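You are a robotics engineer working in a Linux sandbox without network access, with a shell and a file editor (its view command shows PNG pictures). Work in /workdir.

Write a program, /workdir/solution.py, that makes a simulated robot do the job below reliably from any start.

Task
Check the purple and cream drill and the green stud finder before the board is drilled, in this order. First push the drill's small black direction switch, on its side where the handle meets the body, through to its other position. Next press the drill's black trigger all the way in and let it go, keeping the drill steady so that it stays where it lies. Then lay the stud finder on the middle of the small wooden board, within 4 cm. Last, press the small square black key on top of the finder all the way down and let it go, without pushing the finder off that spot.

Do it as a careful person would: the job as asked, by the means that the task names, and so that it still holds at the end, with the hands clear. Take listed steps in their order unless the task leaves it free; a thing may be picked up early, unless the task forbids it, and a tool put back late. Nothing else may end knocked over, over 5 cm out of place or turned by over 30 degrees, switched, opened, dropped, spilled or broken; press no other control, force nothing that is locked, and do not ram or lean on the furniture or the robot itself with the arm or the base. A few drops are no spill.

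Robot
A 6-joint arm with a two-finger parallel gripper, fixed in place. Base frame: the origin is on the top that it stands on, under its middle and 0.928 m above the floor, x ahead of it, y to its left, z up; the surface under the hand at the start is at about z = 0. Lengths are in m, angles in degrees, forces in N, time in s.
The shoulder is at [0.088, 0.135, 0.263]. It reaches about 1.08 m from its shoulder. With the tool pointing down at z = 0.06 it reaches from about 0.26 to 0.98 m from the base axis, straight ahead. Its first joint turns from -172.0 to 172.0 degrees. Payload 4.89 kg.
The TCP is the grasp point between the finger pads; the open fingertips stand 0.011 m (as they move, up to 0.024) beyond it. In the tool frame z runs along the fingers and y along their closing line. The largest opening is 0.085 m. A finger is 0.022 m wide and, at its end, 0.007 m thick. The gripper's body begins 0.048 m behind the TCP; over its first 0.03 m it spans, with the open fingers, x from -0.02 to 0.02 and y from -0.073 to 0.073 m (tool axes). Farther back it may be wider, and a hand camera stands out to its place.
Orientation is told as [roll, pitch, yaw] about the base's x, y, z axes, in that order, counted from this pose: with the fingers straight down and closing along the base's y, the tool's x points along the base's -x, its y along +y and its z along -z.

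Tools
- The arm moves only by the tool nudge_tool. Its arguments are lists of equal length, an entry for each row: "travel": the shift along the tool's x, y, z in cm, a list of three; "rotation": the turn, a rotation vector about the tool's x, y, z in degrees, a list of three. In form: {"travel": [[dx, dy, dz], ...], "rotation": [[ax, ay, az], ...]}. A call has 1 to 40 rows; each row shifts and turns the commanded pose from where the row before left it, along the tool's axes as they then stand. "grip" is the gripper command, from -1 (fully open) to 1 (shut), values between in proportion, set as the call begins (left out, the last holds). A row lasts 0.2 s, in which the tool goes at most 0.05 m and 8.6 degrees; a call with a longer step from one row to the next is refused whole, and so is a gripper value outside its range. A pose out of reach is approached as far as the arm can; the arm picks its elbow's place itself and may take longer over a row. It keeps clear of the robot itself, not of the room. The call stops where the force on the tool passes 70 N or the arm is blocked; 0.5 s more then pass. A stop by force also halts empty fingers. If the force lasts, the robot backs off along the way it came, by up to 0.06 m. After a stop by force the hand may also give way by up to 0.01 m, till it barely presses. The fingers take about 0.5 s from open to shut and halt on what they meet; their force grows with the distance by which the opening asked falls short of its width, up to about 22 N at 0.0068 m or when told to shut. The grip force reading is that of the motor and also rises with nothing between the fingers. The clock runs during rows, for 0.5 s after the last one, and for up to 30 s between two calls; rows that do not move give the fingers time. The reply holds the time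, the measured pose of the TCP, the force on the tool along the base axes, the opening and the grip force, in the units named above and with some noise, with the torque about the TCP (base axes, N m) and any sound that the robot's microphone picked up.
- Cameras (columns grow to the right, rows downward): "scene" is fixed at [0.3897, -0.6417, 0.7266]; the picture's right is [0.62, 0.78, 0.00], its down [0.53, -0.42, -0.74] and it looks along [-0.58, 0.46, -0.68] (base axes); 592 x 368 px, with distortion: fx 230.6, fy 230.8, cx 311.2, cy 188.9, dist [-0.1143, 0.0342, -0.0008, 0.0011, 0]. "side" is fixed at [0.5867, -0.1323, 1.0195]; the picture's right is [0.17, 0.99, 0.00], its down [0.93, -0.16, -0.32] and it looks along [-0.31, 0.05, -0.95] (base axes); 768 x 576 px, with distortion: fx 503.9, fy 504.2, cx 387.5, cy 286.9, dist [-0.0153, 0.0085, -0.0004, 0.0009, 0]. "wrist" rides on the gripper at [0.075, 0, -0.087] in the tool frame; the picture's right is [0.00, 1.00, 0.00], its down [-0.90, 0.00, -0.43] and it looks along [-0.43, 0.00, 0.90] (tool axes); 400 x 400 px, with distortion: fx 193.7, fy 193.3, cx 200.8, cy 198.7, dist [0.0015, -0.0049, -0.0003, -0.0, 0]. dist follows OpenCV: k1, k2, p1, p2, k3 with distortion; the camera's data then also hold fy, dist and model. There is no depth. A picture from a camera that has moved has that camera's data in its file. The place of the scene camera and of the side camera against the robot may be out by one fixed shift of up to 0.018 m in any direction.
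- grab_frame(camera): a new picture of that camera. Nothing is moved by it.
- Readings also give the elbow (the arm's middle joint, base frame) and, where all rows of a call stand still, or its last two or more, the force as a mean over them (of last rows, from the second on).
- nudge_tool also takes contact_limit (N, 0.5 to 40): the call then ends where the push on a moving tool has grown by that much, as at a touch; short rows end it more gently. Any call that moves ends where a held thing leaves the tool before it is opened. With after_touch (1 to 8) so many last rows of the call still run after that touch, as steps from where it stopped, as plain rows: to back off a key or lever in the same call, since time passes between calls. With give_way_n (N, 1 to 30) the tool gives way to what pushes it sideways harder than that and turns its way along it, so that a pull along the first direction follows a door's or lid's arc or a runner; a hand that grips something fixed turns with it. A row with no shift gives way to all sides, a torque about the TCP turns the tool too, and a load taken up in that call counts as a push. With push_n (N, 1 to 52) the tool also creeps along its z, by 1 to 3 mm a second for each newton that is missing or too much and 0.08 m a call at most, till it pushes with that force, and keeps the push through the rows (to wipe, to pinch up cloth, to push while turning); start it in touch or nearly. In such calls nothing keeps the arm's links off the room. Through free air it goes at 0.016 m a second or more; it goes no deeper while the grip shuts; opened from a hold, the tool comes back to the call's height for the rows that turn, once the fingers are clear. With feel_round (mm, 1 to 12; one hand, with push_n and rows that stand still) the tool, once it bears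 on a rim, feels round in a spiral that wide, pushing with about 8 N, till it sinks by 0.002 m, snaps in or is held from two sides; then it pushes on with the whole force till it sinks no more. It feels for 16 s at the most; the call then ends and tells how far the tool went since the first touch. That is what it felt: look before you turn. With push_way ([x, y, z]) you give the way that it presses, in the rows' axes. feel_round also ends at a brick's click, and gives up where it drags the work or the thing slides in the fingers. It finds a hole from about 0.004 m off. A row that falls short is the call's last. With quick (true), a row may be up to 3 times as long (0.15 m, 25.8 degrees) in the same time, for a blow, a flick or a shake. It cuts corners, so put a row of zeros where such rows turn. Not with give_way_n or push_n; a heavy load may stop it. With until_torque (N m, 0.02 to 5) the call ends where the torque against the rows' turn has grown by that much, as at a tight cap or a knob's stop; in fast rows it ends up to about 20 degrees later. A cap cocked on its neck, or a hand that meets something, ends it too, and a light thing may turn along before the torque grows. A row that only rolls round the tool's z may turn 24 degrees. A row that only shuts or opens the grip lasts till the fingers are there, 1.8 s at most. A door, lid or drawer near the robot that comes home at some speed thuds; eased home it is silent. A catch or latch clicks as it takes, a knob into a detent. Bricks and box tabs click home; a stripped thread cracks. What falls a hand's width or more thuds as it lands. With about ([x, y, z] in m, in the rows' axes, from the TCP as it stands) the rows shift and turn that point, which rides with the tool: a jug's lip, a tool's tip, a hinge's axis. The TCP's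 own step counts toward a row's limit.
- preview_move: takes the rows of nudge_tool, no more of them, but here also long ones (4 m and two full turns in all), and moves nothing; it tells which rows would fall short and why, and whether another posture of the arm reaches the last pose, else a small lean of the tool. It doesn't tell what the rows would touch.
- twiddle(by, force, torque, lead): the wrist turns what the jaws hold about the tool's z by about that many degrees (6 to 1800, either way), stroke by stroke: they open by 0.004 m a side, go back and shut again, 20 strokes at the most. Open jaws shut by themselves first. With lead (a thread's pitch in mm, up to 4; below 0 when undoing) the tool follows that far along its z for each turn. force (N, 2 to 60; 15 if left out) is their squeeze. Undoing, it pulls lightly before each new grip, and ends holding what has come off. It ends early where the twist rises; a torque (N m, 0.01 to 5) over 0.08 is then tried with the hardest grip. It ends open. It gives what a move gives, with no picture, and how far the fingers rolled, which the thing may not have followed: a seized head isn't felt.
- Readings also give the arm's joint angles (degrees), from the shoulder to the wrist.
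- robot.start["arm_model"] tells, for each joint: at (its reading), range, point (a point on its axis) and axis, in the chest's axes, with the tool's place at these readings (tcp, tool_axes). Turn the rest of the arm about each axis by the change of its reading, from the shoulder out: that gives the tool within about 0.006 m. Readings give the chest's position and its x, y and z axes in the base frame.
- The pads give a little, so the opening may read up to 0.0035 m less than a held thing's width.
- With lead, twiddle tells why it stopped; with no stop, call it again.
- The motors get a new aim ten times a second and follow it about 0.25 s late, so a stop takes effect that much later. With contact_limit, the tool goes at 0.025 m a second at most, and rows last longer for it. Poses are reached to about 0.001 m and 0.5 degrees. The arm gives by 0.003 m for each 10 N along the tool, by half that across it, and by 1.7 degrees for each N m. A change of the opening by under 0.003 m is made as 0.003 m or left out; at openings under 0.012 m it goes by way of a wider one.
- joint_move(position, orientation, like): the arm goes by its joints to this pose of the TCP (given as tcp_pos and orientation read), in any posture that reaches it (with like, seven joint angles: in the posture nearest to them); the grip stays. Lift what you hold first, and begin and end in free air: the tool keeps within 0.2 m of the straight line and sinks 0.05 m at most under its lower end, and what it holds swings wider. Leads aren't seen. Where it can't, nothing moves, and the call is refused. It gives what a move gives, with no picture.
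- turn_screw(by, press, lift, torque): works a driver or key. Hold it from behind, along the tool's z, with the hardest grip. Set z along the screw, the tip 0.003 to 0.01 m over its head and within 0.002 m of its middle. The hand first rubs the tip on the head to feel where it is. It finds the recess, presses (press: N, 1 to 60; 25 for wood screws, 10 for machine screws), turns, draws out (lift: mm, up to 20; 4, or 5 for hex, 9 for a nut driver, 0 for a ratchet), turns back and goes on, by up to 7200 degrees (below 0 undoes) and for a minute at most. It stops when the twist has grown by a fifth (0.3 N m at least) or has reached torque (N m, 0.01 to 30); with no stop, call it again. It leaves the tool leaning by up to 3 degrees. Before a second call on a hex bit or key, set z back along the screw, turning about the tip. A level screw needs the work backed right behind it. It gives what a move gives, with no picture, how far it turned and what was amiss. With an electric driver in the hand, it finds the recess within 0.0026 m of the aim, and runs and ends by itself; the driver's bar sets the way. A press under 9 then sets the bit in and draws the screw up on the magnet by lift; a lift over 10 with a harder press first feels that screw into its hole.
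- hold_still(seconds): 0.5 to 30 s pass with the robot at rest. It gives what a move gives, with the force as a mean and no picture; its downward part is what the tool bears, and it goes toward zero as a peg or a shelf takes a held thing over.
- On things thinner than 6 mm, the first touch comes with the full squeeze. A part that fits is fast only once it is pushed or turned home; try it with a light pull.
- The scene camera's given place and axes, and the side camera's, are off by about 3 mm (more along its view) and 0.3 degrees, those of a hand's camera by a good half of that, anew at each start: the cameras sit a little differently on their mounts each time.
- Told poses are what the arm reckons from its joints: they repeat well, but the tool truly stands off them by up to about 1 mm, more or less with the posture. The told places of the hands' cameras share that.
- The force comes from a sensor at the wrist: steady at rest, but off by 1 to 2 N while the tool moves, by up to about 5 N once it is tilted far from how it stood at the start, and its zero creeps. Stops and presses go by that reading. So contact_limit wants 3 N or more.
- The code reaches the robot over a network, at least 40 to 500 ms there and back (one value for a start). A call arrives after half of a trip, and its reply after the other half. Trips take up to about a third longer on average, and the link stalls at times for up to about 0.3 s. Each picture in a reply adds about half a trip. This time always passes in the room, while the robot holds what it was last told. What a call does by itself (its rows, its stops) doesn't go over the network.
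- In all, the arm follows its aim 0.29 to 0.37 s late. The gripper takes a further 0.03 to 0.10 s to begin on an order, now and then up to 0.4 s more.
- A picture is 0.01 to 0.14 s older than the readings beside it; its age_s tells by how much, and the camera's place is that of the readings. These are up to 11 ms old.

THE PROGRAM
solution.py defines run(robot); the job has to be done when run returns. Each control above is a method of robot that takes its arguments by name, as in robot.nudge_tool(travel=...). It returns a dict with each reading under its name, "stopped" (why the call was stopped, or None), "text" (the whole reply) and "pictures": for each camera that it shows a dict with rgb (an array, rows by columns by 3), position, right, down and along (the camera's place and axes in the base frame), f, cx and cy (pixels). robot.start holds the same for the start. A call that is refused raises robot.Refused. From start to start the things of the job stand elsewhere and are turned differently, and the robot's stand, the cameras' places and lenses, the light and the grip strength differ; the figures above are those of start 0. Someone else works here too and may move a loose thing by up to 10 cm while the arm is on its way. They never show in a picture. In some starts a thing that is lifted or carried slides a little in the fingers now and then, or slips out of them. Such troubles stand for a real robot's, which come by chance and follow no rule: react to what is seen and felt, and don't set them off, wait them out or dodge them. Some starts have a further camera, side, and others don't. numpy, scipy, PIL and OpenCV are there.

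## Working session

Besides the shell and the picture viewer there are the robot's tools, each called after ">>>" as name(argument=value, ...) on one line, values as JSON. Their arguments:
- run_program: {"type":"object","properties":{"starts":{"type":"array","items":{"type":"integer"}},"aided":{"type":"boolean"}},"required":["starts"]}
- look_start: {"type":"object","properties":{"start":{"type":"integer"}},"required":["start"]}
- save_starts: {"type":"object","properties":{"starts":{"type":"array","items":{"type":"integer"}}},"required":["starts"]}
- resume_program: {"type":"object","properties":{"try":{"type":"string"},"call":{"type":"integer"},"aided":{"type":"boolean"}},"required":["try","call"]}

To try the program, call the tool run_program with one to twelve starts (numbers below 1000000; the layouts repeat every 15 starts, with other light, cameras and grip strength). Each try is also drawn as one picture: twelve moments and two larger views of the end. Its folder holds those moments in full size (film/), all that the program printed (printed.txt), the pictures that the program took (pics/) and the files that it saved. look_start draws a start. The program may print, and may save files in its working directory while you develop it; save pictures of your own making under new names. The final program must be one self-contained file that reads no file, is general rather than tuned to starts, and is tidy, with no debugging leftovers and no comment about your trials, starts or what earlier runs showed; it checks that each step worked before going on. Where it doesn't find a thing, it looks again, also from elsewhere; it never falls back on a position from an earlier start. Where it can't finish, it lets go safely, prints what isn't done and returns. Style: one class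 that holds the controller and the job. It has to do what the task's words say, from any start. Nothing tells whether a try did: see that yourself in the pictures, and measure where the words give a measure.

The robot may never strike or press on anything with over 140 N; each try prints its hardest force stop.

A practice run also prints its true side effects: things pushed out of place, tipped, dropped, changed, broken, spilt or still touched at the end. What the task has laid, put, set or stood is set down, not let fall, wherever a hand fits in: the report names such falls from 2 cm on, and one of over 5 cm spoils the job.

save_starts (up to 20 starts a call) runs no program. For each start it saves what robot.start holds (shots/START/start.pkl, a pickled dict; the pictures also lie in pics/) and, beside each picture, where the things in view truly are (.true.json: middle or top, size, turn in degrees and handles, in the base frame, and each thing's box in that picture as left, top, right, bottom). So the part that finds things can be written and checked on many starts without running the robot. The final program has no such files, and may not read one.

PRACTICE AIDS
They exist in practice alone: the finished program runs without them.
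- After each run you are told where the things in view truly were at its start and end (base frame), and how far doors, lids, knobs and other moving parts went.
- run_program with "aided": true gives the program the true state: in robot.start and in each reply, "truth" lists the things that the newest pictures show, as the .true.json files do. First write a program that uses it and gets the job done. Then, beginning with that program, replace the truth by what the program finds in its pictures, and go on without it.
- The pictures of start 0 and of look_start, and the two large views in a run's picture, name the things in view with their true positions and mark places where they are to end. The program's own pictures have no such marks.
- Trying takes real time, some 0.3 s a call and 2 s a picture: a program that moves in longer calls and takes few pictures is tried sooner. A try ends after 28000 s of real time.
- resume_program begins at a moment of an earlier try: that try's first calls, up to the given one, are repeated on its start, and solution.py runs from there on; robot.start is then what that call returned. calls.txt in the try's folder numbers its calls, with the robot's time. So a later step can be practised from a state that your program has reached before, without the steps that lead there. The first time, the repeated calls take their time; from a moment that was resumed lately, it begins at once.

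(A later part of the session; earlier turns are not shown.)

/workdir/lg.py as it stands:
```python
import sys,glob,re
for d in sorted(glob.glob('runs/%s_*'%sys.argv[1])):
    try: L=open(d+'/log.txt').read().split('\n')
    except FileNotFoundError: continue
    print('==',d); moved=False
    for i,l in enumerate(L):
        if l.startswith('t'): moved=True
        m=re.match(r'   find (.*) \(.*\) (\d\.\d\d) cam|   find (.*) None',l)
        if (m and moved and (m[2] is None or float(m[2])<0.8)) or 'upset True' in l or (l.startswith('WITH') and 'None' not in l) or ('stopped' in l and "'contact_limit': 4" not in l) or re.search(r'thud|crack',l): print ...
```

```bash
cd /workdir; python3 lg.py 017 | tail -80; ls runs/017_start34
```

```text
== runs/017_start34
  12    find drill (0.2842 -0.2305 -0.0000 y136.8 t0.0) 0.71 cam z 0.46
  101 WITHDRAW the stud finder has been moved
  133 t168.1 n2 {'contact_limit': 8} (0.5247 -0.4992 0.0675 y152.7 t0.3) e8.2 F [-2.5, -1.4, -1.2] w0.0611 g 40.1 J7 -31.0  stopped in row 2: the force on the tool changed by as much as was asked; the commanded pose now lies on the row'
  134 WITHDRAW the move was stopped: stopped in row 2: the force on the tool changed by as much as was asked; the commanded pose now lies on the row's line, as far along as the tool got
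  148 t185.1 n1 {'contact_limit': 8} (0.5506 -0.5079 0.3414 y122.0 t0.8) e12.2 F [-0.4, 0.5, 0.0] w0.0000 g 33.3 J7 1.1  stopped in row 1: the force on the tool changed by as much as was asked; the commanded pose now lies on the row's l
  149 WITHDRAW the move was stopped: stopped in row 1: the force on the tool changed by as much as was asked; the commanded pose now lies on the row's line, as far along as the tool got
  160 t195.6 n1 {'contact_limit': 8} (0.5436 -0.5002 0.3431 y177.8 t1.7) e22.2 F [-0.4, -0.1, -0.1] w0.0000 g 32.8 J7 -55.3  stopped in row 1: the force on the tool changed by as much as was asked; the commanded pose now lies on the row
  161 WITHDRAW the move was stopped: stopped in row 1: the force on the tool changed by as much as was asked; the commanded pose now lies on the row's line, as far along as the tool got
  171 t205.5 n13 {} (0.5659 -0.4883 0.3455 y149.9 t14.4) e32.2 F [0.1, 0.3, 0.5] w0.0000 g 0.1 J7 -26.6  stopped in row 13: the force on the tool passed its limit at 70 N (the readings are from after the stop); the commanded pose is now
  172 WITHDRAW the move was stopped: stopped in row 13: the force on the tool passed its limit at 70 N (the readings are from after the stop); the commanded pose is now the measured one
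  183 t216.2 n1 {'contact_limit': 8} (0.5336 -0.4993 0.3433 y94.3 t1.4) e30.0 F [-0.5, 0.1, 0.1] w0.0000 g 32.6 J7 28.0  stopped in row 1: the force on the tool changed by as much as was asked; the commanded pose now lies on the row's l
  184 WITHDRAW the move was stopped: stopped in row 1: the force on the tool changed by as much as was asked; the commanded pose now lies on the row's line, as far along as the tool got
  195 t231.8 n1 {'contact_limit': 8} (0.5483 -0.5036 0.3426 y-152.3 t1.1) e17.2 F [-2.7, 4.3, 1.6] w0.0000 g 32.7 J7 -84.9  stopped in row 1: the force on the tool changed by as much as was asked; the commanded pose now lies on the row'
  197 WITHDRAW the move was stopped: stopped in row 1: the force on the tool changed by as much as was asked; the commanded pose now lies on the row's line, as far along as the tool got
  208 t245.4 n3 {'contact_limit': 8} (0.5475 -0.4655 0.3607 y76.9 t0.6) e57.3 F [-0.7, 0.2, -0.3] w0.0000 g 33.6 J7 48.1  stopped in row 2: the force on the tool changed by as much as was asked; the commanded pose now lies on the row's 
  209 WITHDRAW the move was stopped: stopped in row 2: the force on the tool changed by as much as was asked; the commanded pose now lies on the row's line, as far along as the tool got
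  213 WITHDRAW the arm fell short of its goal
  228    find stud finder (0.5362 -0.5043 0.0000 y149.9 t0.0) 0.74 cam z 0.20
  230    find stud finder (0.5366 -0.5046 0.0000 y149.9 t0.0) 0.76 cam z 0.16
  257    upset True (0.5373 -0.4041 0.0417 y170.6 t3.3) in hand (-0.0082 0.0002 0.0260 y0.2 t3.2)
== runs/017_start36
  13    find drill (0.2853 -0.2332 -0.0000 y137.5 t0.0) 0.73 cam z 0.47
  104    find board (0.6630 -0.2542 0.0000 y47.3 t0.0) 0.00 cam z 0.16
  107    find board (0.6459 -0.1655 0.0001 y38.1 t0.0) 0.37 cam z 0.16
  114 WITHDRAW the board has been moved
  136    find board (0.6478 -0.1650 0.0000 y40.5 t0.0) 0.42 cam z 0.16
  140    find board (0.7263 -0.2703 0.0000 y39.5 t0.0) 0.00 cam z 0.16
== runs/017_start38
  12    find drill (0.2754 -0.2233 0.0000 y132.0 t0.0) 0.28 cam z 0.45
  13    find drill (0.2773 -0.2210 -0.0000 y132.1 t0.0) 0.53 cam z 0.57
  18    find drill (0.2845 -0.2313 0.0000 y137.1 t0.0) 0.70 cam z 0.47
  114 t133.1 n6 {} (0.4286 -0.3389 0.0677 y92.6 t0.1) e25.4 F [-0.3, 0.3, 0.5] w0.0464 g 0.1 J7 29.2 click stopped in row 5: the held thing left the tool; the commanded pose is now the measured one
  115 WITHDRAW the move was stopped: stopped in row 5: the held thing left the tool; the commanded pose is now the measured one
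  131 WITHDRAW the stud finder has been moved
  150    find stud finder (0.4396 -0.4185 0.0000 y82.4 t0.0) 0.75 cam z 0.11
== runs/017_start40
  14    find drill (0.3081 -0.2496 0.0000 y157.7 t0.0) 0.17 cam z 0.72
  18    find drill (0.2849 -0.2316 -0.0000 y137.6 t0.0) 0.67 cam z 0.47
  78    find stud finder (0.3883 -0.4444 0.0000 y7.5 t0.0) 0.79 cam z 0.16
  108    find board (0.5087 -0.2305 -0.0000 y99.1 t0.0) 0.00 cam z 0.15
  111    find board (0.5087 -0.2305 -0.0000 y99.1 t0.0) 0.00 cam z 0.15
  115    upset True (0.5089 -0.2302 0.0447 y114.1 t0.4) in hand (-0.0120 0.0000 0.0238 y180.0 t0.0)
== runs/017_start44
  110    find board (0.6485 -0.2290 0.0001 y110.0 t0.0) 0.00 cam z 0.15
  114    upset True (0.6483 -0.2287 0.0440 y154.9 t0.3) in hand (-0.0120 -0.0000 0.0238 y-0.0 t0.0)
calls.txt
film
film.png
log.txt
pics
printed.txt
solution.py
```

```bash
cd /workdir; cat src/a_head.py src/b_motion.py
```

```text
"""Check a cordless drill and a stud finder with one arm and its cameras.

Poses are 4 x 4 matrices in the base frame, lengths are in metres. Things are
found by their colour or outline, and placed exactly by fitting the edges of a
simple model of each to the wrist camera's pictures. A step that fails raises
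RuntimeError; the hand then withdraws and the step begins afresh.
"""
import itertools
from collections import namedtuple

import cv2
import numpy as np
from scipy.optimize import linprog
from scipy.spatial import ConvexHull
from scipy.spatial.transform import Rotation

UP = np.array([0.0, 0.0, 1.0])


def unit(vector):
    return np.asarray(vector, float) / np.linalg.norm(vector, axis=-1, keepdims=True)


def heading(angle):
    return np.stack([np.cos(angle), np.sin(angle), np.zeros_like(angle)], axis=-1)


def pose(origin, turn=(0.0, 0.0, 0.0)):
    """The pose with this origin, turned by a rotation vector."""
    result = np.eye(4)
    result[:3, :3] = Rotation.from_rotvec(turn).as_matrix()
    result[:3, 3] = origin
    return result


def hand_pose(origin, yaw, lean):
    """The tool pointing down with its x axis at this yaw, leaning by some degrees to its camera's side."""
    return pose(origin, yaw * UP) @ pose((0, 0, 0), (0, np.radians(lean), 0)) @ np.diag([1.0, -1.0, -1.0, 1.0])


def apply(placed, points):
    return np.asarray(points, float) @ placed[:3, :3].T + placed[:3, 3]


def shifted(placed, offset):
    result = placed.copy()
    result[:3, 3] += offset
    return result


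def at_height(placed, height):
    return shifted(placed, (height - placed[2, 3]) * UP)


def yaw_of(placed):
    return np.arctan2(placed[1, 0], placed[0, 0])


def levelled(placed, height):
    """The upright pose at this height with the same place and yaw."""
    return pose((placed[0, 3], placed[1, 3], height), yaw_of(placed) * UP)


def angle_between(one, other):
    """The angle in degrees between poses, or between stacks of them."""
    trace = np.sum(one[..., :3, :3] * other[..., :3, :3], axis=(-2, -1))
    return np.degrees(np.arccos(np.clip((trace - 1) / 2, -1, 1)))


def distance_between(one, other):
    return np.linalg.norm(one[..., :3, 3] - other[..., :3, 3], axis=-1)


def ground_distance(one, other):
    return np.linalg.norm(one[..., :2, 3] - other[..., :2, 3], axis=-1)


def alike(one, other, distance, angle):
    return (distance_between(one, other) <= distance) & (angle_between(one, other) <= angle)


def box(xs, ys, zs):
    return np.array(list(itertools.product(xs, ys, zs)), float)


def prism(xs, profile):
    return np.array([(x, y, z) for x in xs for y, z in profile])


# A convex part that is higher than its surroundings in one channel of a picture. With
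# sides, only the stretches of its outline that face one of these directions count.
Part = namedtuple("Part", "corners channel sides", defaults=[None])
# A thing's parts, how freely a fit may shift and turn it along its own axes, how many parts
# and what share of their edges must show, and the corners of the space that it takes up.
Model = namedtuple("Model", "name parts give least_parts enough extent")
EDGE_STEP = {"light": 0.035, "dark": 0.2, "green": 0.035, "purple": 0.06}

# The drill rests on its back, bit up. Its origin is on the counter under the switch,
# x runs along the switch and y from the battery to the body.
DRILL_BLOCKS = np.array([
    [(-0.037, -0.015, 0.0), (0.037, 0.07, 0.125)],  # body
    [(-0.026, -0.015, 0.125), (0.026, 0.045, 0.2)],  # chuck
    [(-0.004, -0.008, 0.2), (0.004, 0.012, 0.263)],  # bit
    [(-0.02, -0.11, 0.0), (0.02, 0.0, 0.11)],  # handle
    [(-0.04, -0.187, 0.0), (0.04, -0.093, 0.114)],  # battery
])
TRIGGER_PROFILE = [(-0.0143, 0.108), (-0.0366, 0.1048), (-0.035, 0.089), (-0.0123, 0.096)]
SIDE_PLATE_PROFILE = [(0.018, 0.098), (0.033, 0.1), (0.046, 0.021), (0.033, 0.018)]
CHARGE_LAMPS = box((-0.0158, 0.0041), (-0.1347, -0.1302), (0.108,))
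DRILL = Model(
    "drill",
    [Part(prism((-0.007, 0.007), TRIGGER_PROFILE), "dark"), Part(CHARGE_LAMPS, "green")]
    + [Part(prism((side * 0.028, side * 0.0356), SIDE_PLATE_PROFILE), "purple", [(side, 0, 0)]) for side in (1, -1)],
    (0.03, 0.03, 0.0007, 0.002, 0.002, 0.2), 3, 0.55, box((-0.04, 0.04), (-0.187, 0.07), (0.0,)))
SWITCH_END = box(np.linspace(0.023, 0.027, 4), (-0.004, 0.0), (0.084, 0.088))
SWITCH_OUT, SWITCH_IN = 0.029, 0.021
TRIGGER_WAY = unit([0.0, 0.16, -0.987])
# Fingertip poses in the drill's axes: astride its neck, and over the trigger. The hand
# leans to the battery so that it passes between the bit and the battery.
ASTRIDE_NECK = hand_pose((0.0, -0.0062, 0.0788), -np.pi / 2, 28)
OVER_TRIGGER = hand_pose((0.0, -0.029, 0.114), -np.pi / 2, 28)

# The finder's origin is in the middle of its underside; x points to the display.
FINDER_LENGTH, FINDER_WIDTH = 0.15, 0.06
FINDER_RIM = [(-0.0742, 0.0154), (-0.0709, 0.022), (-0.064, 0.0257), (0.0643, 0.0319), (0.0718, 0.0286),
              (0.0752, 0.0214)]
FINDER = Model(
    "stud finder",
    [Part(np.array([(x, side * y, z) for x, y in FINDER_RIM for side in (1, -1) for z in (0.0045, 0.024)]), "green"),
     Part(box((0.0256, 0.0676), (-0.0215, 0.0215), (0.028,)), "dark"),
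     Part(box((-0.0073, 0.0138), (-0.0085, 0.0085), (0.028, 0.0302)), "dark")],
    (0.03, 0.03, 0.004, 0.04, 0.04, 0.3), 1, 0.7, box((-0.075, 0.075), (-0.032, 0.032), (0.0, 0.028)))
FINDER_SOLE = box(np.linspace(-0.072, 0.072, 37), np.linspace(-0.027, 0.027, 19), (0.0,))
KEY_TOP, BARE_TOP = np.array([0.003, 0.0, 0.032]), np.array([-0.028, 0.0, 0.028])
HIGHEST_HOLD = 0.019  # of the fingertips on its sides

# The board's origin is in the middle of its underside; x runs along its length.
BOARD_HALF, BOARD_TOP = np.array([0.09, 0.06]), 0.018
BOARD_FACE = box((-0.09, 0.09), (-0.06, 0.06), (BOARD_TOP,))
BOARD = Model("board", [Part(BOARD_FACE, "light")], (0.03, 0.03, 0.0005, 0.002, 0.002, 0.3), 1, 0.75, BOARD_FACE)

# The open fingers and the palm as the wrist camera sees them, in the tool's axes.
HAND = Model(
    "hand",
    [Part(box((-0.0101, 0.0087), (side * 0.0426, side * 0.048), (-0.022, 0.0116)), "dark", [(0, -side, 0), (0, 0, 1)])
     for side in (1, -1)]
    + [Part(box((0.0115,), (side * 0.009, side * 0.014), (-0.052, -0.049)), "dark", [(0, 0, 1)]) for side in (1, -1)],
    (0.003, 0.003, 0.003, 0.0003, 0.0003, 0.0003), 3, 0.4, None)
# Balls (x, y, z, radius) that cover the fingers, the body, the cable box and the camera.
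HAND_BALLS = np.array(
    [(0.0, side * y, z, radius) for side in (1, -1)
     for y, z, radius in ((0.036, 0.003, 0.012), (0.046, -0.03, 0.016), (0.052, -0.062, 0.021))]
    + [(0.0, 0.0, z, 0.044) for z in (-0.09, -0.14, -0.19, -0.24)]
    + [(-0.035, 0.0, -0.118, 0.026), (0.082, 0.0, -0.105, 0.028)])
WRIST_RADIUS = 0.042
FINGER_HALF_WIDTH = 0.011
FULL_OPENING, GRASP_OPENING, NECK_OPENING = 0.085, 0.074, 0.07
HOLD_OPENING = 0.046  # gives the full squeeze on the finder, yet never shuts on its key

TRAVEL_HEIGHT = 0.34  # of the TCP: clear of the drill's bit
CARRY_HEIGHT = 0.044  # of the finder's underside: well over the board, and no harmful fall
SPOT_TOLERANCE = 0.032
LEANS = (0, -12, 12, -24, 24)
MOST_SETBACKS = 14


class DrillCheck:
    """The arm's controller and the job."""

    def __init__(self, robot):
        self.robot = robot
        self.take_readings(robot.start)
        pictures = robot.start["pictures"]
        self.fixed_cameras = [name for name in pictures if name != "wrist"]
        self.mount = self.told_mount = np.linalg.inv(self.tool) @ self.camera_of(pictures["wrist"])
        self.finger_views = []

        arm = robot.start["arm_model"]
        points, axes = np.array(arm["point"]), np.array(arm["axis"])
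        self.pivot = (points[0] + robot.start["chest position"]) * (1, 1, 0)
        self.arm_offset = (points[5] - points[0]) @ axes[1]
        self.hub_length = (np.array(arm["tcp"]) - points[5]) @ axes[6]
        self.wrist_lengths = abs((points[6] - points[5]) @ axes[5]), np.linalg.norm(points[5] - points[4])

        self.start_pose = self.tool
        # Points that are known to be in free space, and the corners of each thing as confirmed from afar.
        self.ground = [self.pivot + 0.15 * heading(np.arange(8) * np.pi / 4), apply(self.tool, HAND_BALLS[:, :3])]
        self.footprints = {}
        self.places = {}  # the latest pose of each thing, by name
        self.sightings = []  # (name, pose, camera) of all that the pictures have shown
        self.bumps = []  # tool poses at which the hand met something
        self.held = None  # the finder's pose in the tool's axes while it is held
        self.at_drill = False
        self.switch_began = None  # the side on which the switch first stood out
        self.done = set()

    # ------------------------------------------------------------------ moving

    def take_readings(self, reply):
        self.tool = np.eye(4)
        self.tool[:3, :3] = Rotation.from_euler("xyz", reply["orientation"], degrees=True).as_matrix() * (-1, 1, -1)
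        self.tool[:3, 3] = reply["tcp_pos"]
        self.force = np.array(reply["force"], float)
        self.opening = reply["opening"]
        self.clicked = "click" in str(reply.get("heard"))

    @staticmethod
    def finger_tip(opening):
        """How far the fingertips stand beyond the TCP at this opening."""
        return 0.0533 * np.sqrt(1 - (opening / 0.114 - 0.086) ** 2) - 0.0291

    def tips_at(self, tips, opening, back=0.0):
        """The tool pose that has the fingertips at this pose, or some way back from it."""
        return tips @ pose((0, 0, -self.finger_tip(opening) - back))

    def nudge(self, poses, **options):
        """One call through these poses. Gives why it was stopped, if it was."""
        steps = [np.linalg.inv(one) @ other for one, other in zip([self.tool, *poses], poses)]
        reply = self.robot.nudge_tool(
            travel=[(100 * step[:3, 3]).tolist() for step in steps],
            rotation=[np.degrees(Rotation.from_matrix(step[:3, :3]).as_rotvec()).tolist() for step in steps],
            **options)
        self.take_readings(reply)
        return reply["stopped"]

    def grip(self, opening):
        self.nudge([self.tool], grip=1 - 2 * opening / FULL_OPENING)

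    def inch(self, offset):
        """Shift the tool slowly, in touch or not, and stand still for a steady force reading."""
        rows = int(np.linalg.norm(offset) / 0.004) + 1
        self.nudge([shifted(self.tool, offset * min(row / rows, 1)) for row in range(1, rows + 3)])

    def follow(self, poses, limit=None):
        """Run through these poses; with a limit, slowly and only up to a touch of that force."""
        options = {"contact_limit": limit} if limit else {}
        for first in range(0, len(poses), 40):
            force = self.force
            stopped = self.nudge(poses[first:first + 40], **options)
            if stopped:
                if "left the tool" not in stopped:
                    self.bumps.append(self.tool)
                if np.linalg.norm(self.force - force) > 3:
                    self.inch(0.01 * unit(self.force - force))
                raise RuntimeError(f"the move was stopped: {stopped}")
        if not alike(self.tool, poses[-1], 0.012, 5):
            raise RuntimeError("the arm fell short of its goal")

    def move(self, goal, step=0.035, limit=None):
        self.follow(self.between(self.tool, goal, step), limit)

    def feel_along(self, route):
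        """Follow a route, feeling the way wherever the hand is not well within the free space."""
        outside = self.overhang(route).max(axis=1) > -0.015
        for wary, stretch in itertools.groupby(zip(outside, route), key=lambda each: each[0]):
            self.follow(np.array([each for _, each in stretch]), 8 if wary else None)

    def rise(self):
        """Come up to travel height; from the drill, first back out along the fingers."""
        if self.at_drill and self.tool[2, 3] < 0.19:
            self.move(self.tool @ pose((0, 0, (0.2 - self.tool[2, 3]) / self.tool[2, 2])))
        self.at_drill = False
        if self.tool[2, 3] < TRAVEL_HEIGHT - 0.01:
            self.move(at_height(self.tool, TRAVEL_HEIGHT))

    def travel(self, goal):
        """Go above all the things to a pose that is above them too."""
        self.rise()
        self.feel_along(self.route(goal, 0.035))

    def press(self, way, depth, firm):
        """Press a control in short steps till it stands firm, and let it go. Tells whether it clicked and did."""
        self.inch(np.zeros(3))
        rest, push, gone, clicked, at_stop = self.force, 0.0, 0.0, False, False
        while gone < depth and not at_stop:
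            self.inch(0.0015 * way)
            before, push = push, (rest - self.force) @ way
            gone += 0.0015
            clicked = clicked or self.clicked
            at_stop = push > firm and (push > before + 2 or push > 2 * firm)
        self.inch(-(gone + 0.006) * way)
        return clicked and at_stop

    # ------------------------------------------------------------------ planning

    def wrist(self, tools):
        """For a stack of tool poses: the wrist's hub, the ways of its two links, and the last joint's angle."""
        x_axes, z_axes = tools[:, :3, 0], tools[:, :3, 2]
        hubs = tools[:, :3, 3] - self.hub_length * z_axes
        x, y, _ = (hubs - self.pivot).T
        right = heading(np.arctan2(y, x) - np.arcsin(np.minimum(self.arm_offset / np.hypot(x, y), 1)) - np.pi / 2)
        back = unit(np.cross(z_axes, right))
        roll = np.arctan2(np.sum(np.cross(back, x_axes) * z_axes, axis=1), np.sum(back * x_axes, axis=1))
        return hubs, back, right, roll

    def between(self, start, goal, step):
        """Poses along the straight line to a goal, turning the way round that keeps the last joint in its range."""
        _, back, _, rolls = self.wrist(np.array([start, goal]))
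        swing = np.arctan2(np.cross(*back)[2], np.dot(*back)) - (rolls[1] - rolls[0])
        turn = swing + (yaw_of(goal) - yaw_of(start) - swing + np.pi) % (2 * np.pi) - np.pi
        first = Rotation.from_matrix(start[:3, :3])
        tilt = ((Rotation.from_rotvec(turn * UP) * first).inv() * Rotation.from_matrix(goal[:3, :3])).as_rotvec()
        rows = max(distance_between(start, goal) / step,
                   np.degrees(abs(turn) + np.linalg.norm(tilt)) / min(7.0, 3 + 130 * step))
        share = np.linspace(0, 1, int(rows) + 2)[1:, None]
        tools = start + share[:, :, None] * (goal - start)
        tools[:, :3, :3] = (Rotation.from_rotvec(share * turn * UP) * first
                            * Rotation.from_rotvec(share * tilt)).as_matrix()
        return tools

    def hand_balls(self, tools):
        """The middles and radii of the balls that cover the hand and its load, for a stack of tool poses."""
        balls = HAND_BALLS
        if self.held is not None:
            load = apply(self.held, box((-0.045, 0.0, 0.045), (0.0,), (0.014,)))
            balls = np.vstack([balls, np.column_stack([load, [0.033] * 3])])
        return np.einsum("nij,kj->nki", tools[:, :3, :3], balls[:, :3]) + tools[:, None, :3, 3], balls[:, 3]

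    def overhang(self, tools):
        """How far each ball of the hand is outside the space that is free of walls and furniture; below 0 within.

        That is the space over the convex hull of the arm's foot, the hand at the start, and
        the places where things lie or have lain.
        """
        rim = ConvexHull(np.vstack([*self.ground, *self.footprints.values()])[:, :2]).equations
        middles, radii = self.hand_balls(tools)
        return (middles[..., :2] @ rim[:, :2].T + rim[:, 2]).max(axis=-1) + radii

    def drill_clearance(self, tools):
        """The least gap between the drill and the hand, its load or the arm's wrist."""
        hubs, back, right, _ = self.wrist(tools)
        corner = hubs + self.wrist_lengths[0] * back
        links = [hubs + length * back for length in np.linspace(0, self.wrist_lengths[0] + 0.01, 5)]
        links += [corner + length * right for length in np.linspace(0, self.wrist_lengths[1] + 0.02, 7)]
        middles, radii = self.hand_balls(tools)
        gaps = self.beside_drill(np.concatenate([middles, np.stack(links, axis=1)], axis=1))
        return (gaps - np.append(radii, [WRIST_RADIUS] * len(links))).min(axis=1)

    def hazard(self, tools):
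        """A cost for each tool pose: near the drill, in unknown space, at a joint's end, or where it bumped."""
        over = np.maximum(self.overhang(tools) + 0.04, 0) / 0.04
        cost = np.sum(over ** 2, axis=1) + 500.0 * (np.abs(self.wrist(tools)[3]) > np.radians(165))
        if DRILL.name in self.places:
            gap = self.drill_clearance(tools)
            cost += (np.maximum(0.035 - gap, 0) / 0.007) ** 2 + 2e4 * np.maximum(0.012 - gap, 0)
        for bump in self.bumps:
            cost += 15.0 * ((ground_distance(tools, bump) < 0.04) & (angle_between(tools, bump) < 18))
        return cost

    def route(self, goal, step):
        """The least hazardous of the straight way to a goal and the ways by a point beside its middle."""
        direct = self.between(self.tool, goal, step)
        routes = [direct]
        middle = (self.tool[:3, 3] + goal[:3, 3]) / 2
        asides = [reach * heading(turn) for reach in (0.04, 0.08, 0.13) for turn in np.arange(8) * np.pi / 4]
        for aside, turned in itertools.product(asides, (self.tool, direct[len(direct) // 2], goal)):
            via = shifted(turned, middle + aside - turned[:3, 3])
            if np.hypot(via[0, 3], via[1, 3]) > 0.33:
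                routes.append(np.vstack([self.between(self.tool, via, step), self.between(via, goal, step)]))
        return min(routes, key=lambda each: np.sum(self.hazard(each) + 2.0))

    def best_placing(self, held, tool):
        """The cost and the finder's pose of the best way to lay it on the board, held so and coming from there."""
        asides = [np.zeros(3)] + [reach * heading(turn) for reach in (0.01, 0.019) for turn in np.arange(8) * np.pi / 4]
        board = at_height(self.places[BOARD.name], BOARD_TOP)
        turned = [board @ pose((0, 0, 0), np.radians(yaw) * UP) for yaw in range(0, 360, 15)]
        finders = np.array([shifted(each, aside) for each in turned for aside in asides])
        tools = finders @ np.linalg.inv(held)
        roll = self.wrist(tools)[3] - self.wrist(tool[None])[3]
        costs = self.hazard(tools) + 0.5 * np.abs(roll) + (distance_between(finders, board) / 0.011) ** 2
        return costs.min(), finders[costs.argmin()]

    def best_grasp(self):
        """The tool's pose in the finder's axes that is best for taking it and laying it down; None if none fits."""
        finder, options = self.places[FINDER.name], []
        spread = GRASP_OPENING / 2 + np.array([-0.004, 0.008])
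        fingertips = box((-0.011, 0.011), (*spread, *-spread), (self.finger_tip(GRASP_OPENING),))
        for yaw, lean, slide, height in itertools.product(
                (0, np.pi), LEANS, (0, -0.012, 0.012, -0.024, 0.024), (0.005, 0.01, 0.015)):
            edge = FINGER_HALF_WIDTH * abs(np.sin(np.radians(lean)))
            grasp = self.tips_at(hand_pose((slide, 0, height + edge), yaw, lean), FINDER_WIDTH)
            tools, tips = (finder @ grasp)[None], apply(finder @ grasp, fingertips)
            aloft = np.all(tips[:, 2] > 0.002 + BOARD_TOP * (self.beside_board(tips) < 0.003))
            if aloft and self.drill_clearance(tools)[0] > 0.012:
                cost = abs(lean) / 2.5 + (slide / 0.012) ** 2 + ((height - 0.005) / 0.0025) ** 2
                options.append((cost + self.hazard(tools)[0], grasp))
        best = (np.inf, None)
        for cost, grasp in sorted(options, key=lambda each: each[0]):
            if cost < best[0]:
                total = cost + self.best_placing(np.linalg.inv(grasp), finder @ grasp)[0]
                best = min(best, (total, grasp), key=lambda each: each[0])
        return best[1]

    def best_touch(self, point):
        """The tool's pose in the finder's axes at which the shut fingertips, or their lower edge, touch a point."""
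        touches, costs = [], []
        for yaw, lean in itertools.product(np.radians(range(0, 360, 15)), LEANS):
            tips = hand_pose(point, yaw, lean) @ pose((-0.009 * np.sign(lean), 0, 0))
            touches.append(self.tips_at(tips, 0.0))
            costs.append(abs(lean) / 3)
        tools = self.places[FINDER.name] @ np.array(touches)
        roll = self.wrist(tools)[3] - self.wrist(self.tool[None])[3]
        return touches[np.argmin(self.hazard(tools) + 2 * np.abs(roll) + costs)]

    def best_slide(self):
        """The shift along the counter that gives most room round the finder and pushes it into nothing."""
        finder = levelled(self.places[FINDER.name], 0.0)
        grasps = np.array([hand_pose(0.024 * UP, yaw, 0) for yaw in (0, np.pi)])

        def cost(slide):
            soles = apply(finder, FINDER_SOLE) + np.linspace(0, 1, 6)[:, None, None] * slide
            gaps = np.array([self.beside_board(soles), self.beside_drill(soles)]).min(axis=-1)
            blocked = np.any(gaps < np.minimum(gaps[:, :1] - 0.002, 0.012))
            hazards = self.hazard(np.vstack([shifted(finder, slide) @ grasps, [shifted(self.tool, slide)]]))
            return 1e4 * blocked + 2e3 * max(0.03 - gaps[:, -1].min(), 0) + hazards[:2].min() + hazards[2]

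        return min((reach * heading(turn) for reach in (0.03, 0.06) for turn in np.arange(24) * np.pi / 12), key=cost)

    def beside_board(self, points):
        """How far points are outside the board's outline, seen from above; below 0 within it."""
        local = apply(np.linalg.inv(self.places[BOARD.name]), points)
        return (np.abs(local[..., :2]) - BOARD_HALF).max(axis=-1)

    def beside_drill(self, points):
        """How far points are from the drill."""
        local = apply(np.linalg.inv(self.places[DRILL.name]), points)[..., None, :]
        return np.linalg.norm(local - np.clip(local, DRILL_BLOCKS[:, 0], DRILL_BLOCKS[:, 1]), axis=-1).min(axis=-1)
```

```bash
cd /workdir; cat src/c_vision.py
```

```text
    # ------------------------------------------------------------------ pictures

    @staticmethod
    def camera_of(picture):
        camera = np.eye(4)
        camera[:3] = np.column_stack([picture[key] for key in ("right", "down", "along", "position")])
        return camera

    def look(self, name="wrist"):
        return self.make_view(name, self.robot.grab_frame(camera=name)["pictures"][name])

    def make_view(self, name, picture):
        """A picture as colour channels, with its camera and the pixels that the hand leaves free."""
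        rgb = cv2.GaussianBlur(picture["rgb"].astype(np.float32), (0, 0), 0.6)
        red, green, blue = np.moveaxis(np.log(rgb + 15), -1, 0)
        light = np.log(rgb.mean(axis=-1) + 15)
        lens = [[picture["f"], 0, picture["cx"]], [0, picture.get("fy", picture["f"]), picture["cy"]], [0, 0, 1]]
        view = {
            "camera": self.camera_of(picture), "free": np.ones(light.shape, np.uint8),
            "lens": np.array(lens, float), "dist": np.array(picture.get("dist", np.zeros(5)), float),
            "light": light, "dark": -light, "red": red,
            "green": np.minimum(green - 0.7 * red - 0.3 * blue, green - blue),
            "purple": np.minimum(0.5 * (red + blue) - green, red - green + 0.05),
        }
        if name != "wrist":
            return view
        if self.opening > FULL_OPENING - 0.001 and len(self.finger_views) < 4:
            self.calibrate_camera(view)
        view["camera"] = self.tool @ self.mount
        return self.without(view, [apply(self.tool, block) for block in self.hand_blocks()])

    def calibrate_camera(self, view):
        """Learn how the wrist camera really sits from where it shows the open fingers."""
        self.finger_views.append(dict(view, camera=self.told_mount))
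        placed, share = self.fit(HAND, np.eye(4), self.finger_views, 0.005)
        if share > HAND.enough:
            self.mount = shifted(self.told_mount, -placed[:3, 3])

    def hand_blocks(self):
        """Convex blocks, in the tool's axes, that cover the hand as the wrist camera sees it."""
        half, tip = self.opening / 2, self.finger_tip(self.opening)
        blocks = [box((-0.02, 0.02), (-0.03, 0.03), (-0.09, -0.052))]
        for side in (1, -1):
            pad = box((-0.011, 0.011), (side * half, side * (half + 0.008)), (tip - 0.036, tip))
            joint = box((-0.016, 0.016), (side * half, side * (half + 0.028)), (tip - 0.045, tip - 0.034))
            root = box((-0.02, 0.02), (side * 0.008, side * 0.075), (-0.075,))
            blocks += [np.vstack([pad, joint * (0.7, 0.9, 1)]), np.vstack([joint, root])]
        return blocks

    def without(self, view, blocks):
        """The view with what these convex blocks hide left out."""
        hidden = np.zeros_like(view["free"])
        for block in blocks:
            pixels = self.project(view, block)
            pixels = np.clip(pixels[np.isfinite(pixels[:, 0])], -4000, 4000).astype(np.int32)
            if len(pixels) > 2:
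                cv2.fillConvexPoly(hidden, cv2.convexHull(pixels), 1)
        return dict(view, free=view["free"] & (1 - cv2.dilate(hidden, np.ones((7, 7), np.uint8))))

    @staticmethod
    def project(view, points):
        """Pixels of points in the base frame; NaN for those far outside the camera's field."""
        local = (np.asarray(points, float) - view["camera"][:3, 3]) @ view["camera"][:3, :3]
        depth = np.where(local[..., 2] > 0.33 * np.linalg.norm(local, axis=-1), local[..., 2], np.nan)
        x, y = local[..., 0] / depth, local[..., 1] / depth
        k1, k2, p1, p2, k3 = view["dist"]
        r2 = x * x + y * y
        radial = 1 + r2 * (k1 + r2 * (k2 + r2 * k3))
        bent = np.stack([x * radial + 2 * p1 * x * y + p2 * (r2 + 2 * x * x),
                         y * radial + 2 * p2 * x * y + p1 * (r2 + 2 * y * y)], axis=-1)
        return bent * np.diag(view["lens"])[:2] + view["lens"][:2, 2]

    @staticmethod
    def to_level(view, pixels, height):
        """Where the rays through these pixels meet a level plane; NaN where they don't."""
        rays = cv2.undistortPoints(np.asarray(pixels, float).reshape(-1, 1, 2), view["lens"], view["dist"])[:, 0]
        rays = np.column_stack([rays, np.ones(len(rays))]) @ view["camera"][:3, :3].T
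        fall = np.where(rays[:, 2:] < -0.05, rays[:, 2:], np.nan)
        return view["camera"][:3, 3] + rays * (height - view["camera"][2, 3]) / fall

    @staticmethod
    def sample(image, pixels):
        """The image's values at a 2-D array of pixels; 0 outside of it."""
        pixels = np.nan_to_num(pixels, nan=-9.0).astype(np.float32)
        return cv2.remap(image, pixels[..., 0], pixels[..., 1], cv2.INTER_LINEAR)

    # ------------------------------------------------------------------ fitting models to pictures

    def outline(self, view, part, placed):
        """Points on a part's outline, in the thing's axes, and the outward normals in the picture."""
        pixels = self.project(view, apply(placed, part.corners))
        points, normals = [np.empty((0, 3))], [np.empty((0, 2))]
        if np.isfinite(pixels).all():
            ring = cv2.convexHull(pixels.astype(np.float32), returnPoints=False).ravel()
            for i, j in zip(ring, np.roll(ring, -1)):
                along = pixels[j] - pixels[i]
                count = int(min(np.linalg.norm(along) / 3 + 0.6, 16))
                if count == 0:
                    continue
                normal = unit([along[1], -along[0]])
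                normal *= np.sign(normal @ (pixels[i] - pixels.mean(axis=0)))
                if part.sides:
                    middle = (part.corners[i] + part.corners[j]) / 2
                    ends = self.project(view, apply(placed, middle + 0.001 * np.array([(0, 0, 0)] + part.sides)))
                    if not np.any(unit(ends[1:] - ends[0]) @ normal > 0.7):
                        continue
                share = (np.arange(count)[:, None] + 1) / (count + 1)
                points.append(part.corners[i] + share * (part.corners[j] - part.corners[i]))
                normals.append(np.tile(normal, (count, 1)))
        return np.vstack(points), np.vstack(normals)

    def match_edges(self, view, part, placed, reach):
        """Outline points in free view, their normals, and how many pixels out the edge lies (NaN: none)."""
        points, normals = self.outline(view, part, placed)
        if len(points) == 0:
            return points, normals, np.empty(0)
        spots = apply(placed, points)
        distance = np.linalg.norm(spots - view["camera"][:3, 3], axis=1).mean()
        span = np.ceil(np.clip(reach * view["lens"][0, 0] / distance, 2.5, 30))
        steps = np.arange(-span - 1.5, span + 1.6, 0.5)
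        lines = self.project(view, spots)[:, None] + steps[:, None] * normals[:, None]
        free = self.sample(view["free"], lines) > 0
        profile = self.sample(view[part.channel], lines)
        drop = (profile[:, :-6] + profile[:, 1:-5] - profile[:, 5:-1] - profile[:, 6:]) / 2
        drop = np.where(free[:, :-6] & free[:, 6:], drop, 0.0)
        steps = steps[3:-3]
        peak = np.zeros(drop.shape, bool)
        peak[:, 1:-1] = (drop[:, 1:-1] >= drop[:, :-2]) & (drop[:, 1:-1] > drop[:, 2:])
        peak &= drop > EDGE_STEP[part.channel]
        merit = np.where(peak, np.sqrt(np.abs(drop)) * np.exp(-0.5 * (steps / span) ** 2), 0.0)
        best = np.clip(merit.argmax(axis=1), 1, len(steps) - 2)
        before, here, after = (drop[np.arange(len(best)), best + k] for k in (-1, 0, 1))
        offsets = steps[best] + 0.25 * (after - before) / np.maximum(2 * here - before - after, 1e-6)
        offsets[~peak.any(axis=1)] = np.nan
        middle = free.shape[1] // 2
        seen = free[:, middle - 5] & free[:, middle + 5]
        return points[seen], normals[seen], offsets[seen]

    def fit(self, model, guess, views, reach):
        """Fit a model from a guess that is within reach. Gives the pose and the share of edges found."""
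        change, give = np.zeros(6), np.array(model.give)
        for narrowing in (1.0, 1.0, 0.6, 0.4, 0.2, 0.1, 0.1):
            placed = guess @ pose(change[:3], change[3:])
            varied = [placed @ pose(step[:3], step[3:]) for step in np.vstack([np.zeros(6), 1e-5 * np.eye(6)])]
            slopes, offsets = [], []
            for view, part in itertools.product(views, model.parts):
                points, normals, found = self.match_edges(view, part, placed, reach * narrowing)
                pixels = self.project(view, np.array([apply(each, points) for each in varied]))
                slopes.append(np.einsum("knc,nc->nk", pixels[1:] - pixels[0], normals) / 1e-5)
                offsets.append(found)
            slopes, offsets = np.vstack(slopes), np.concatenate(offsets)
            usable = np.isfinite(offsets + slopes.sum(axis=1))
            slopes, offsets = slopes[usable], offsets[usable]
            if len(offsets) < 8:
                return guess, 0.0
            step = np.zeros(6)
            for _ in range(5):
                misses = offsets - slopes @ step
                weighted = slopes.T * 0.3 / (1 + (misses / max(0.6, 1.3 * np.median(np.abs(misses)))) ** 2)
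                step = np.linalg.solve(weighted @ slopes + np.diag(give ** -2), weighted @ offsets - change / give ** 2)
            change += step
        placed = guess @ pose(change[:3], change[3:])
        return placed, self.agreement(model, placed, views)

    def agreement(self, model, placed, views):
        """The share of a model's edges that the pictures show where they should be; 0 if too few are in view."""
        shares, count = [], 0
        for part in model.parts:
            offsets = np.concatenate([self.match_edges(view, part, placed, 0.004)[2] for view in views])
            distance = np.linalg.norm(apply(placed, part.corners.mean(axis=0)) - views[0]["camera"][:3, 3])
            if len(offsets) >= 4:
                shares.append(np.mean(np.abs(offsets) < 1.0 + 0.0008 * views[0]["lens"][0, 0] / distance))
                count += len(offsets)
        if count < 20 or len(shares) < model.least_parts:
            return 0.0
        if 2 * len(shares) < len(model.parts):
            shares.append(model.enough)
        return 0.7 * np.mean(shares) + 0.3 * np.min(shares)

    # ------------------------------------------------------------------ finding things

    def patches(self, view, channel, margin, height):
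        """The patches, largest first, where a channel stands out, each as points on a level plane."""
        free = view["free"] > 0
        mask = (view[channel] > np.median(view[channel][free]) + margin) & free & (view["light"] > np.log(45))
        mask = cv2.morphologyEx(mask.astype(np.uint8), cv2.MORPH_CLOSE, np.ones((3, 3), np.uint8))
        _, labels, stats, _ = cv2.connectedComponentsWithStats(mask)
        for label in 1 + np.argsort(-stats[1:, cv2.CC_STAT_AREA])[:6]:
            points = self.to_level(view, np.argwhere(labels == label)[:, ::-1], height)
            if len(points) >= 8 and np.all(np.linalg.norm(points, axis=1) < 1.2):
                yield points

    def drill_guesses(self, view):
        """Poses that join a purple patch, the body, to a green spot, the battery's lamps."""
        glow = view["green"] - cv2.morphologyEx(view["green"], cv2.MORPH_OPEN, np.ones((15, 15), np.uint8))
        glow = cv2.GaussianBlur(glow * view["free"] * (view["light"] > np.log(70)), (0, 0), 1.5)
        pixels = np.argwhere((glow == cv2.dilate(glow, np.ones((9, 9), np.uint8))) & (glow > 0.05))
        if len(pixels) == 0:
            return
        lamps = CHARGE_LAMPS.mean(axis=0)
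        spots = self.to_level(view, pixels[np.argsort(-glow[tuple(pixels.T)]), ::-1], lamps[2])
        for patch in itertools.islice(self.patches(view, "purple", 0.13, 0.055), 3):
            ways = (patch.mean(axis=0) - spots)[:, :2]
            for index in np.flatnonzero(np.abs(np.linalg.norm(ways, axis=1) - 0.165) < 0.05)[:2]:
                for skew in np.radians([0, -6, 6, -12, 12]):
                    yaw = np.arctan2(ways[index, 1], ways[index, 0]) - np.pi / 2 + skew
                    yield pose(spots[index], yaw * UP) @ pose(-lamps)

    def finder_guesses(self, view):
        """Resting poses that cover a green patch of about the finder's size."""
        for patch in self.patches(view, "green", 0.11, 0.025):
            (x, y), (length, width), angle = cv2.minAreaRect(patch[:, :2].astype(np.float32) * 1000)
            if length < width:
                length, width, angle = width, length, angle + 90
            if 70 < length < 220 and 35 < width < 110:
                spare = max(0.0, FINDER_LENGTH - length / 1000) / 2
                for flip, slide in itertools.product((0, 180), (-spare, spare) if spare > 0.008 else (0,)):
                    flat = pose((x / 1000, y / 1000, 0), np.radians(angle + flip) * UP) @ pose((slide, 0, 0))
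                    tried = []
                    for aside in (0, -0.007, 0.007):
                        guess = self.settled(flat @ pose((0, aside, 0)))
                        if not any(alike(guess, other, 0.016, 5) for other in tried):
                            tried.append(guess)
                    yield from tried

    def board_guesses(self, view):
        """Poses at which a board-sized rectangle is plain within and lighter than its rim all round."""
        cell = 0.003
        height = view["camera"][2, 3] - BOARD_TOP
        middle = view["camera"][:3, 3] + view["camera"][:3, 2] * height
        marks = np.arange(-min(0.5, 0.15 + height), min(0.5, 0.15 + height), cell)
        grid = np.stack(np.broadcast_arrays(marks[None], marks[:, None], 0.0), axis=-1)
        half_x, half_y = np.rint(BOARD_HALF / cell).astype(int)
        found = []
        for yaw in np.radians(np.arange(0, 180, 4)):
            sheet = pose((middle[0], middle[1], BOARD_TOP), yaw * UP)
            pixels = self.project(view, apply(sheet, grid))
            light = self.sample(view["light"], pixels)
            free = cv2.erode(self.sample(view["free"], pixels), np.ones((5, 5), np.uint8)).astype(np.float32)
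            sides = []
            for axis, half, edge in ((1, half_x, (1, 2 * half_y - 3)), (0, half_y, (2 * half_x - 3, 1))):
                rise = cv2.blur(free * np.tanh((np.roll(light, -1, axis) - np.roll(light, 1, axis)) / 0.05), edge)
                sides += [np.roll(rise, half, axis), -np.roll(rise, -half, axis)]
            pattern = free * np.abs(light - cv2.blur(light, (9, 9)))
            pattern = cv2.blur(pattern, (2 * half_x - 10, 2 * half_y - 10))
            score = np.mean(sides, axis=0) + 0.3 * np.min(sides, axis=0) - 3 * pattern
            row, column = np.unravel_index(score.argmax(), score.shape)
            found.append((score[row, column], at_height(sheet @ pose(grid[row, column]), 0.0)))
        found.sort(key=lambda each: -each[0])
        return [placed for score, placed in found[:4] if score > 0.25]

    def find(self, model, view, sure=0.8):
        """A thing's best-fitting pose in a picture and its agreement. A sure fit where it last was ends the search."""
        if model is BOARD and FINDER.name in self.places:
            finder = self.places[FINDER.name] if self.held is None else self.tool @ self.held
            view = self.without(view, [apply(finder, FINDER.extent)])
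        best = (None, 0.0)
        if model.name in self.places:
            best = self.fit(model, self.places[model.name], [view], 0.012)
        if best[1] < sure:
            guesses = {DRILL.name: self.drill_guesses, FINDER.name: self.finder_guesses, BOARD.name: self.board_guesses}
            for guess in guesses[model.name](view):
                best = max(best, self.fit(model, guess, [view], 0.012), key=lambda each: each[1])
        return (self.at_rest(best[0]), best[1]) if model is FINDER and best[1] else best

    def settled(self, finder):
        """The pose in which the finder rests at this place: on the counter, on the board, or leaning on it."""
        flat = levelled(finder, 0.0)
        if BOARD.name not in self.places:
            return flat
        ground = BOARD_TOP * (self.beside_board(apply(flat, FINDER_SOLE)) < 0)
        slope_x, slope_y, height = linprog(UP, -(FINDER_SOLE + UP), -ground, bounds=(None, None)).x
        return flat @ pose(height * UP, (np.arctan(slope_y), -np.arctan(slope_x), 0))

    @staticmethod
    def at_rest(finder):
        """The finder's pose, set flat on the counter or the board if it is nearly so."""
        for level in (0.0, BOARD_TOP):
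            if alike(finder, levelled(finder, level), 0.005, 3.5):
                return levelled(finder, level)
        return finder

    def spot(self, model, view):
        """Note what a picture shows of a thing. Tells whether it is clear, and agrees with one from elsewhere."""
        placed, share = self.find(model, view, sure=0.92)
        if share < model.enough - 0.2:
            return False
        if share >= model.enough or model.name not in self.places:
            self.places[model.name] = placed
        self.sightings.append((model.name, placed, view["camera"]))
        confirmed = share >= model.enough and any(
            name == model.name and distance_between(placed, other) < 0.035
            and distance_between(view["camera"], camera) > 0.05 for name, other, camera in self.sightings)
        if confirmed:
            self.footprints[model.name] = apply(placed, model.extent)
        return confirmed

    def locate(self, *models):
        """Find things from above, looking from one place after another."""
        self.rise()
        self.grip(FULL_OPENING)
        missing = models
        for swing in np.radians([0, -18, 18, 0, -40, 40, -70, 70]):
            known = [self.places[model.name] for model in missing if model.name in self.places]
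            x, y, _ = np.mean([each[:3, 3] for each in known or self.places.values() or [self.start_pose]], axis=0)
            lean = np.clip(110 * (np.hypot(x, y) - 0.48), 0, 22)
            bearing = np.arctan2(y, x) + swing
            self.travel(hand_pose((0.38 + lean / 400) * heading(bearing) + 0.38 * UP, bearing + np.pi, lean))
            view = self.look()
            clear = [model.name for model in models if self.spot(model, view)]
            missing = [model for model in missing if model.name not in clear]
            if not missing:
                return
            for view, model in itertools.product(map(self.look, self.fixed_cameras), missing):
                self.spot(model, view)
        raise LookupError(f"the {missing[0].name} is nowhere to be seen")

    def track(self, model, view):
        """Refit a thing from nearby. The step fails if it doesn't show, or has been moved."""
        before = self.places[model.name]
        placed, share = self.find(model, view)
        if share < model.enough:
            raise RuntimeError(f"the {model.name} doesn't show where it was")
        self.places[model.name] = placed
        self.sightings.append((model.name, placed, view["camera"]))
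        self.ground.append(apply(placed, model.extent))
        if not alike(placed, before, 0.02, 12):
            raise RuntimeError(f"the {model.name} has been moved")
        return placed
```

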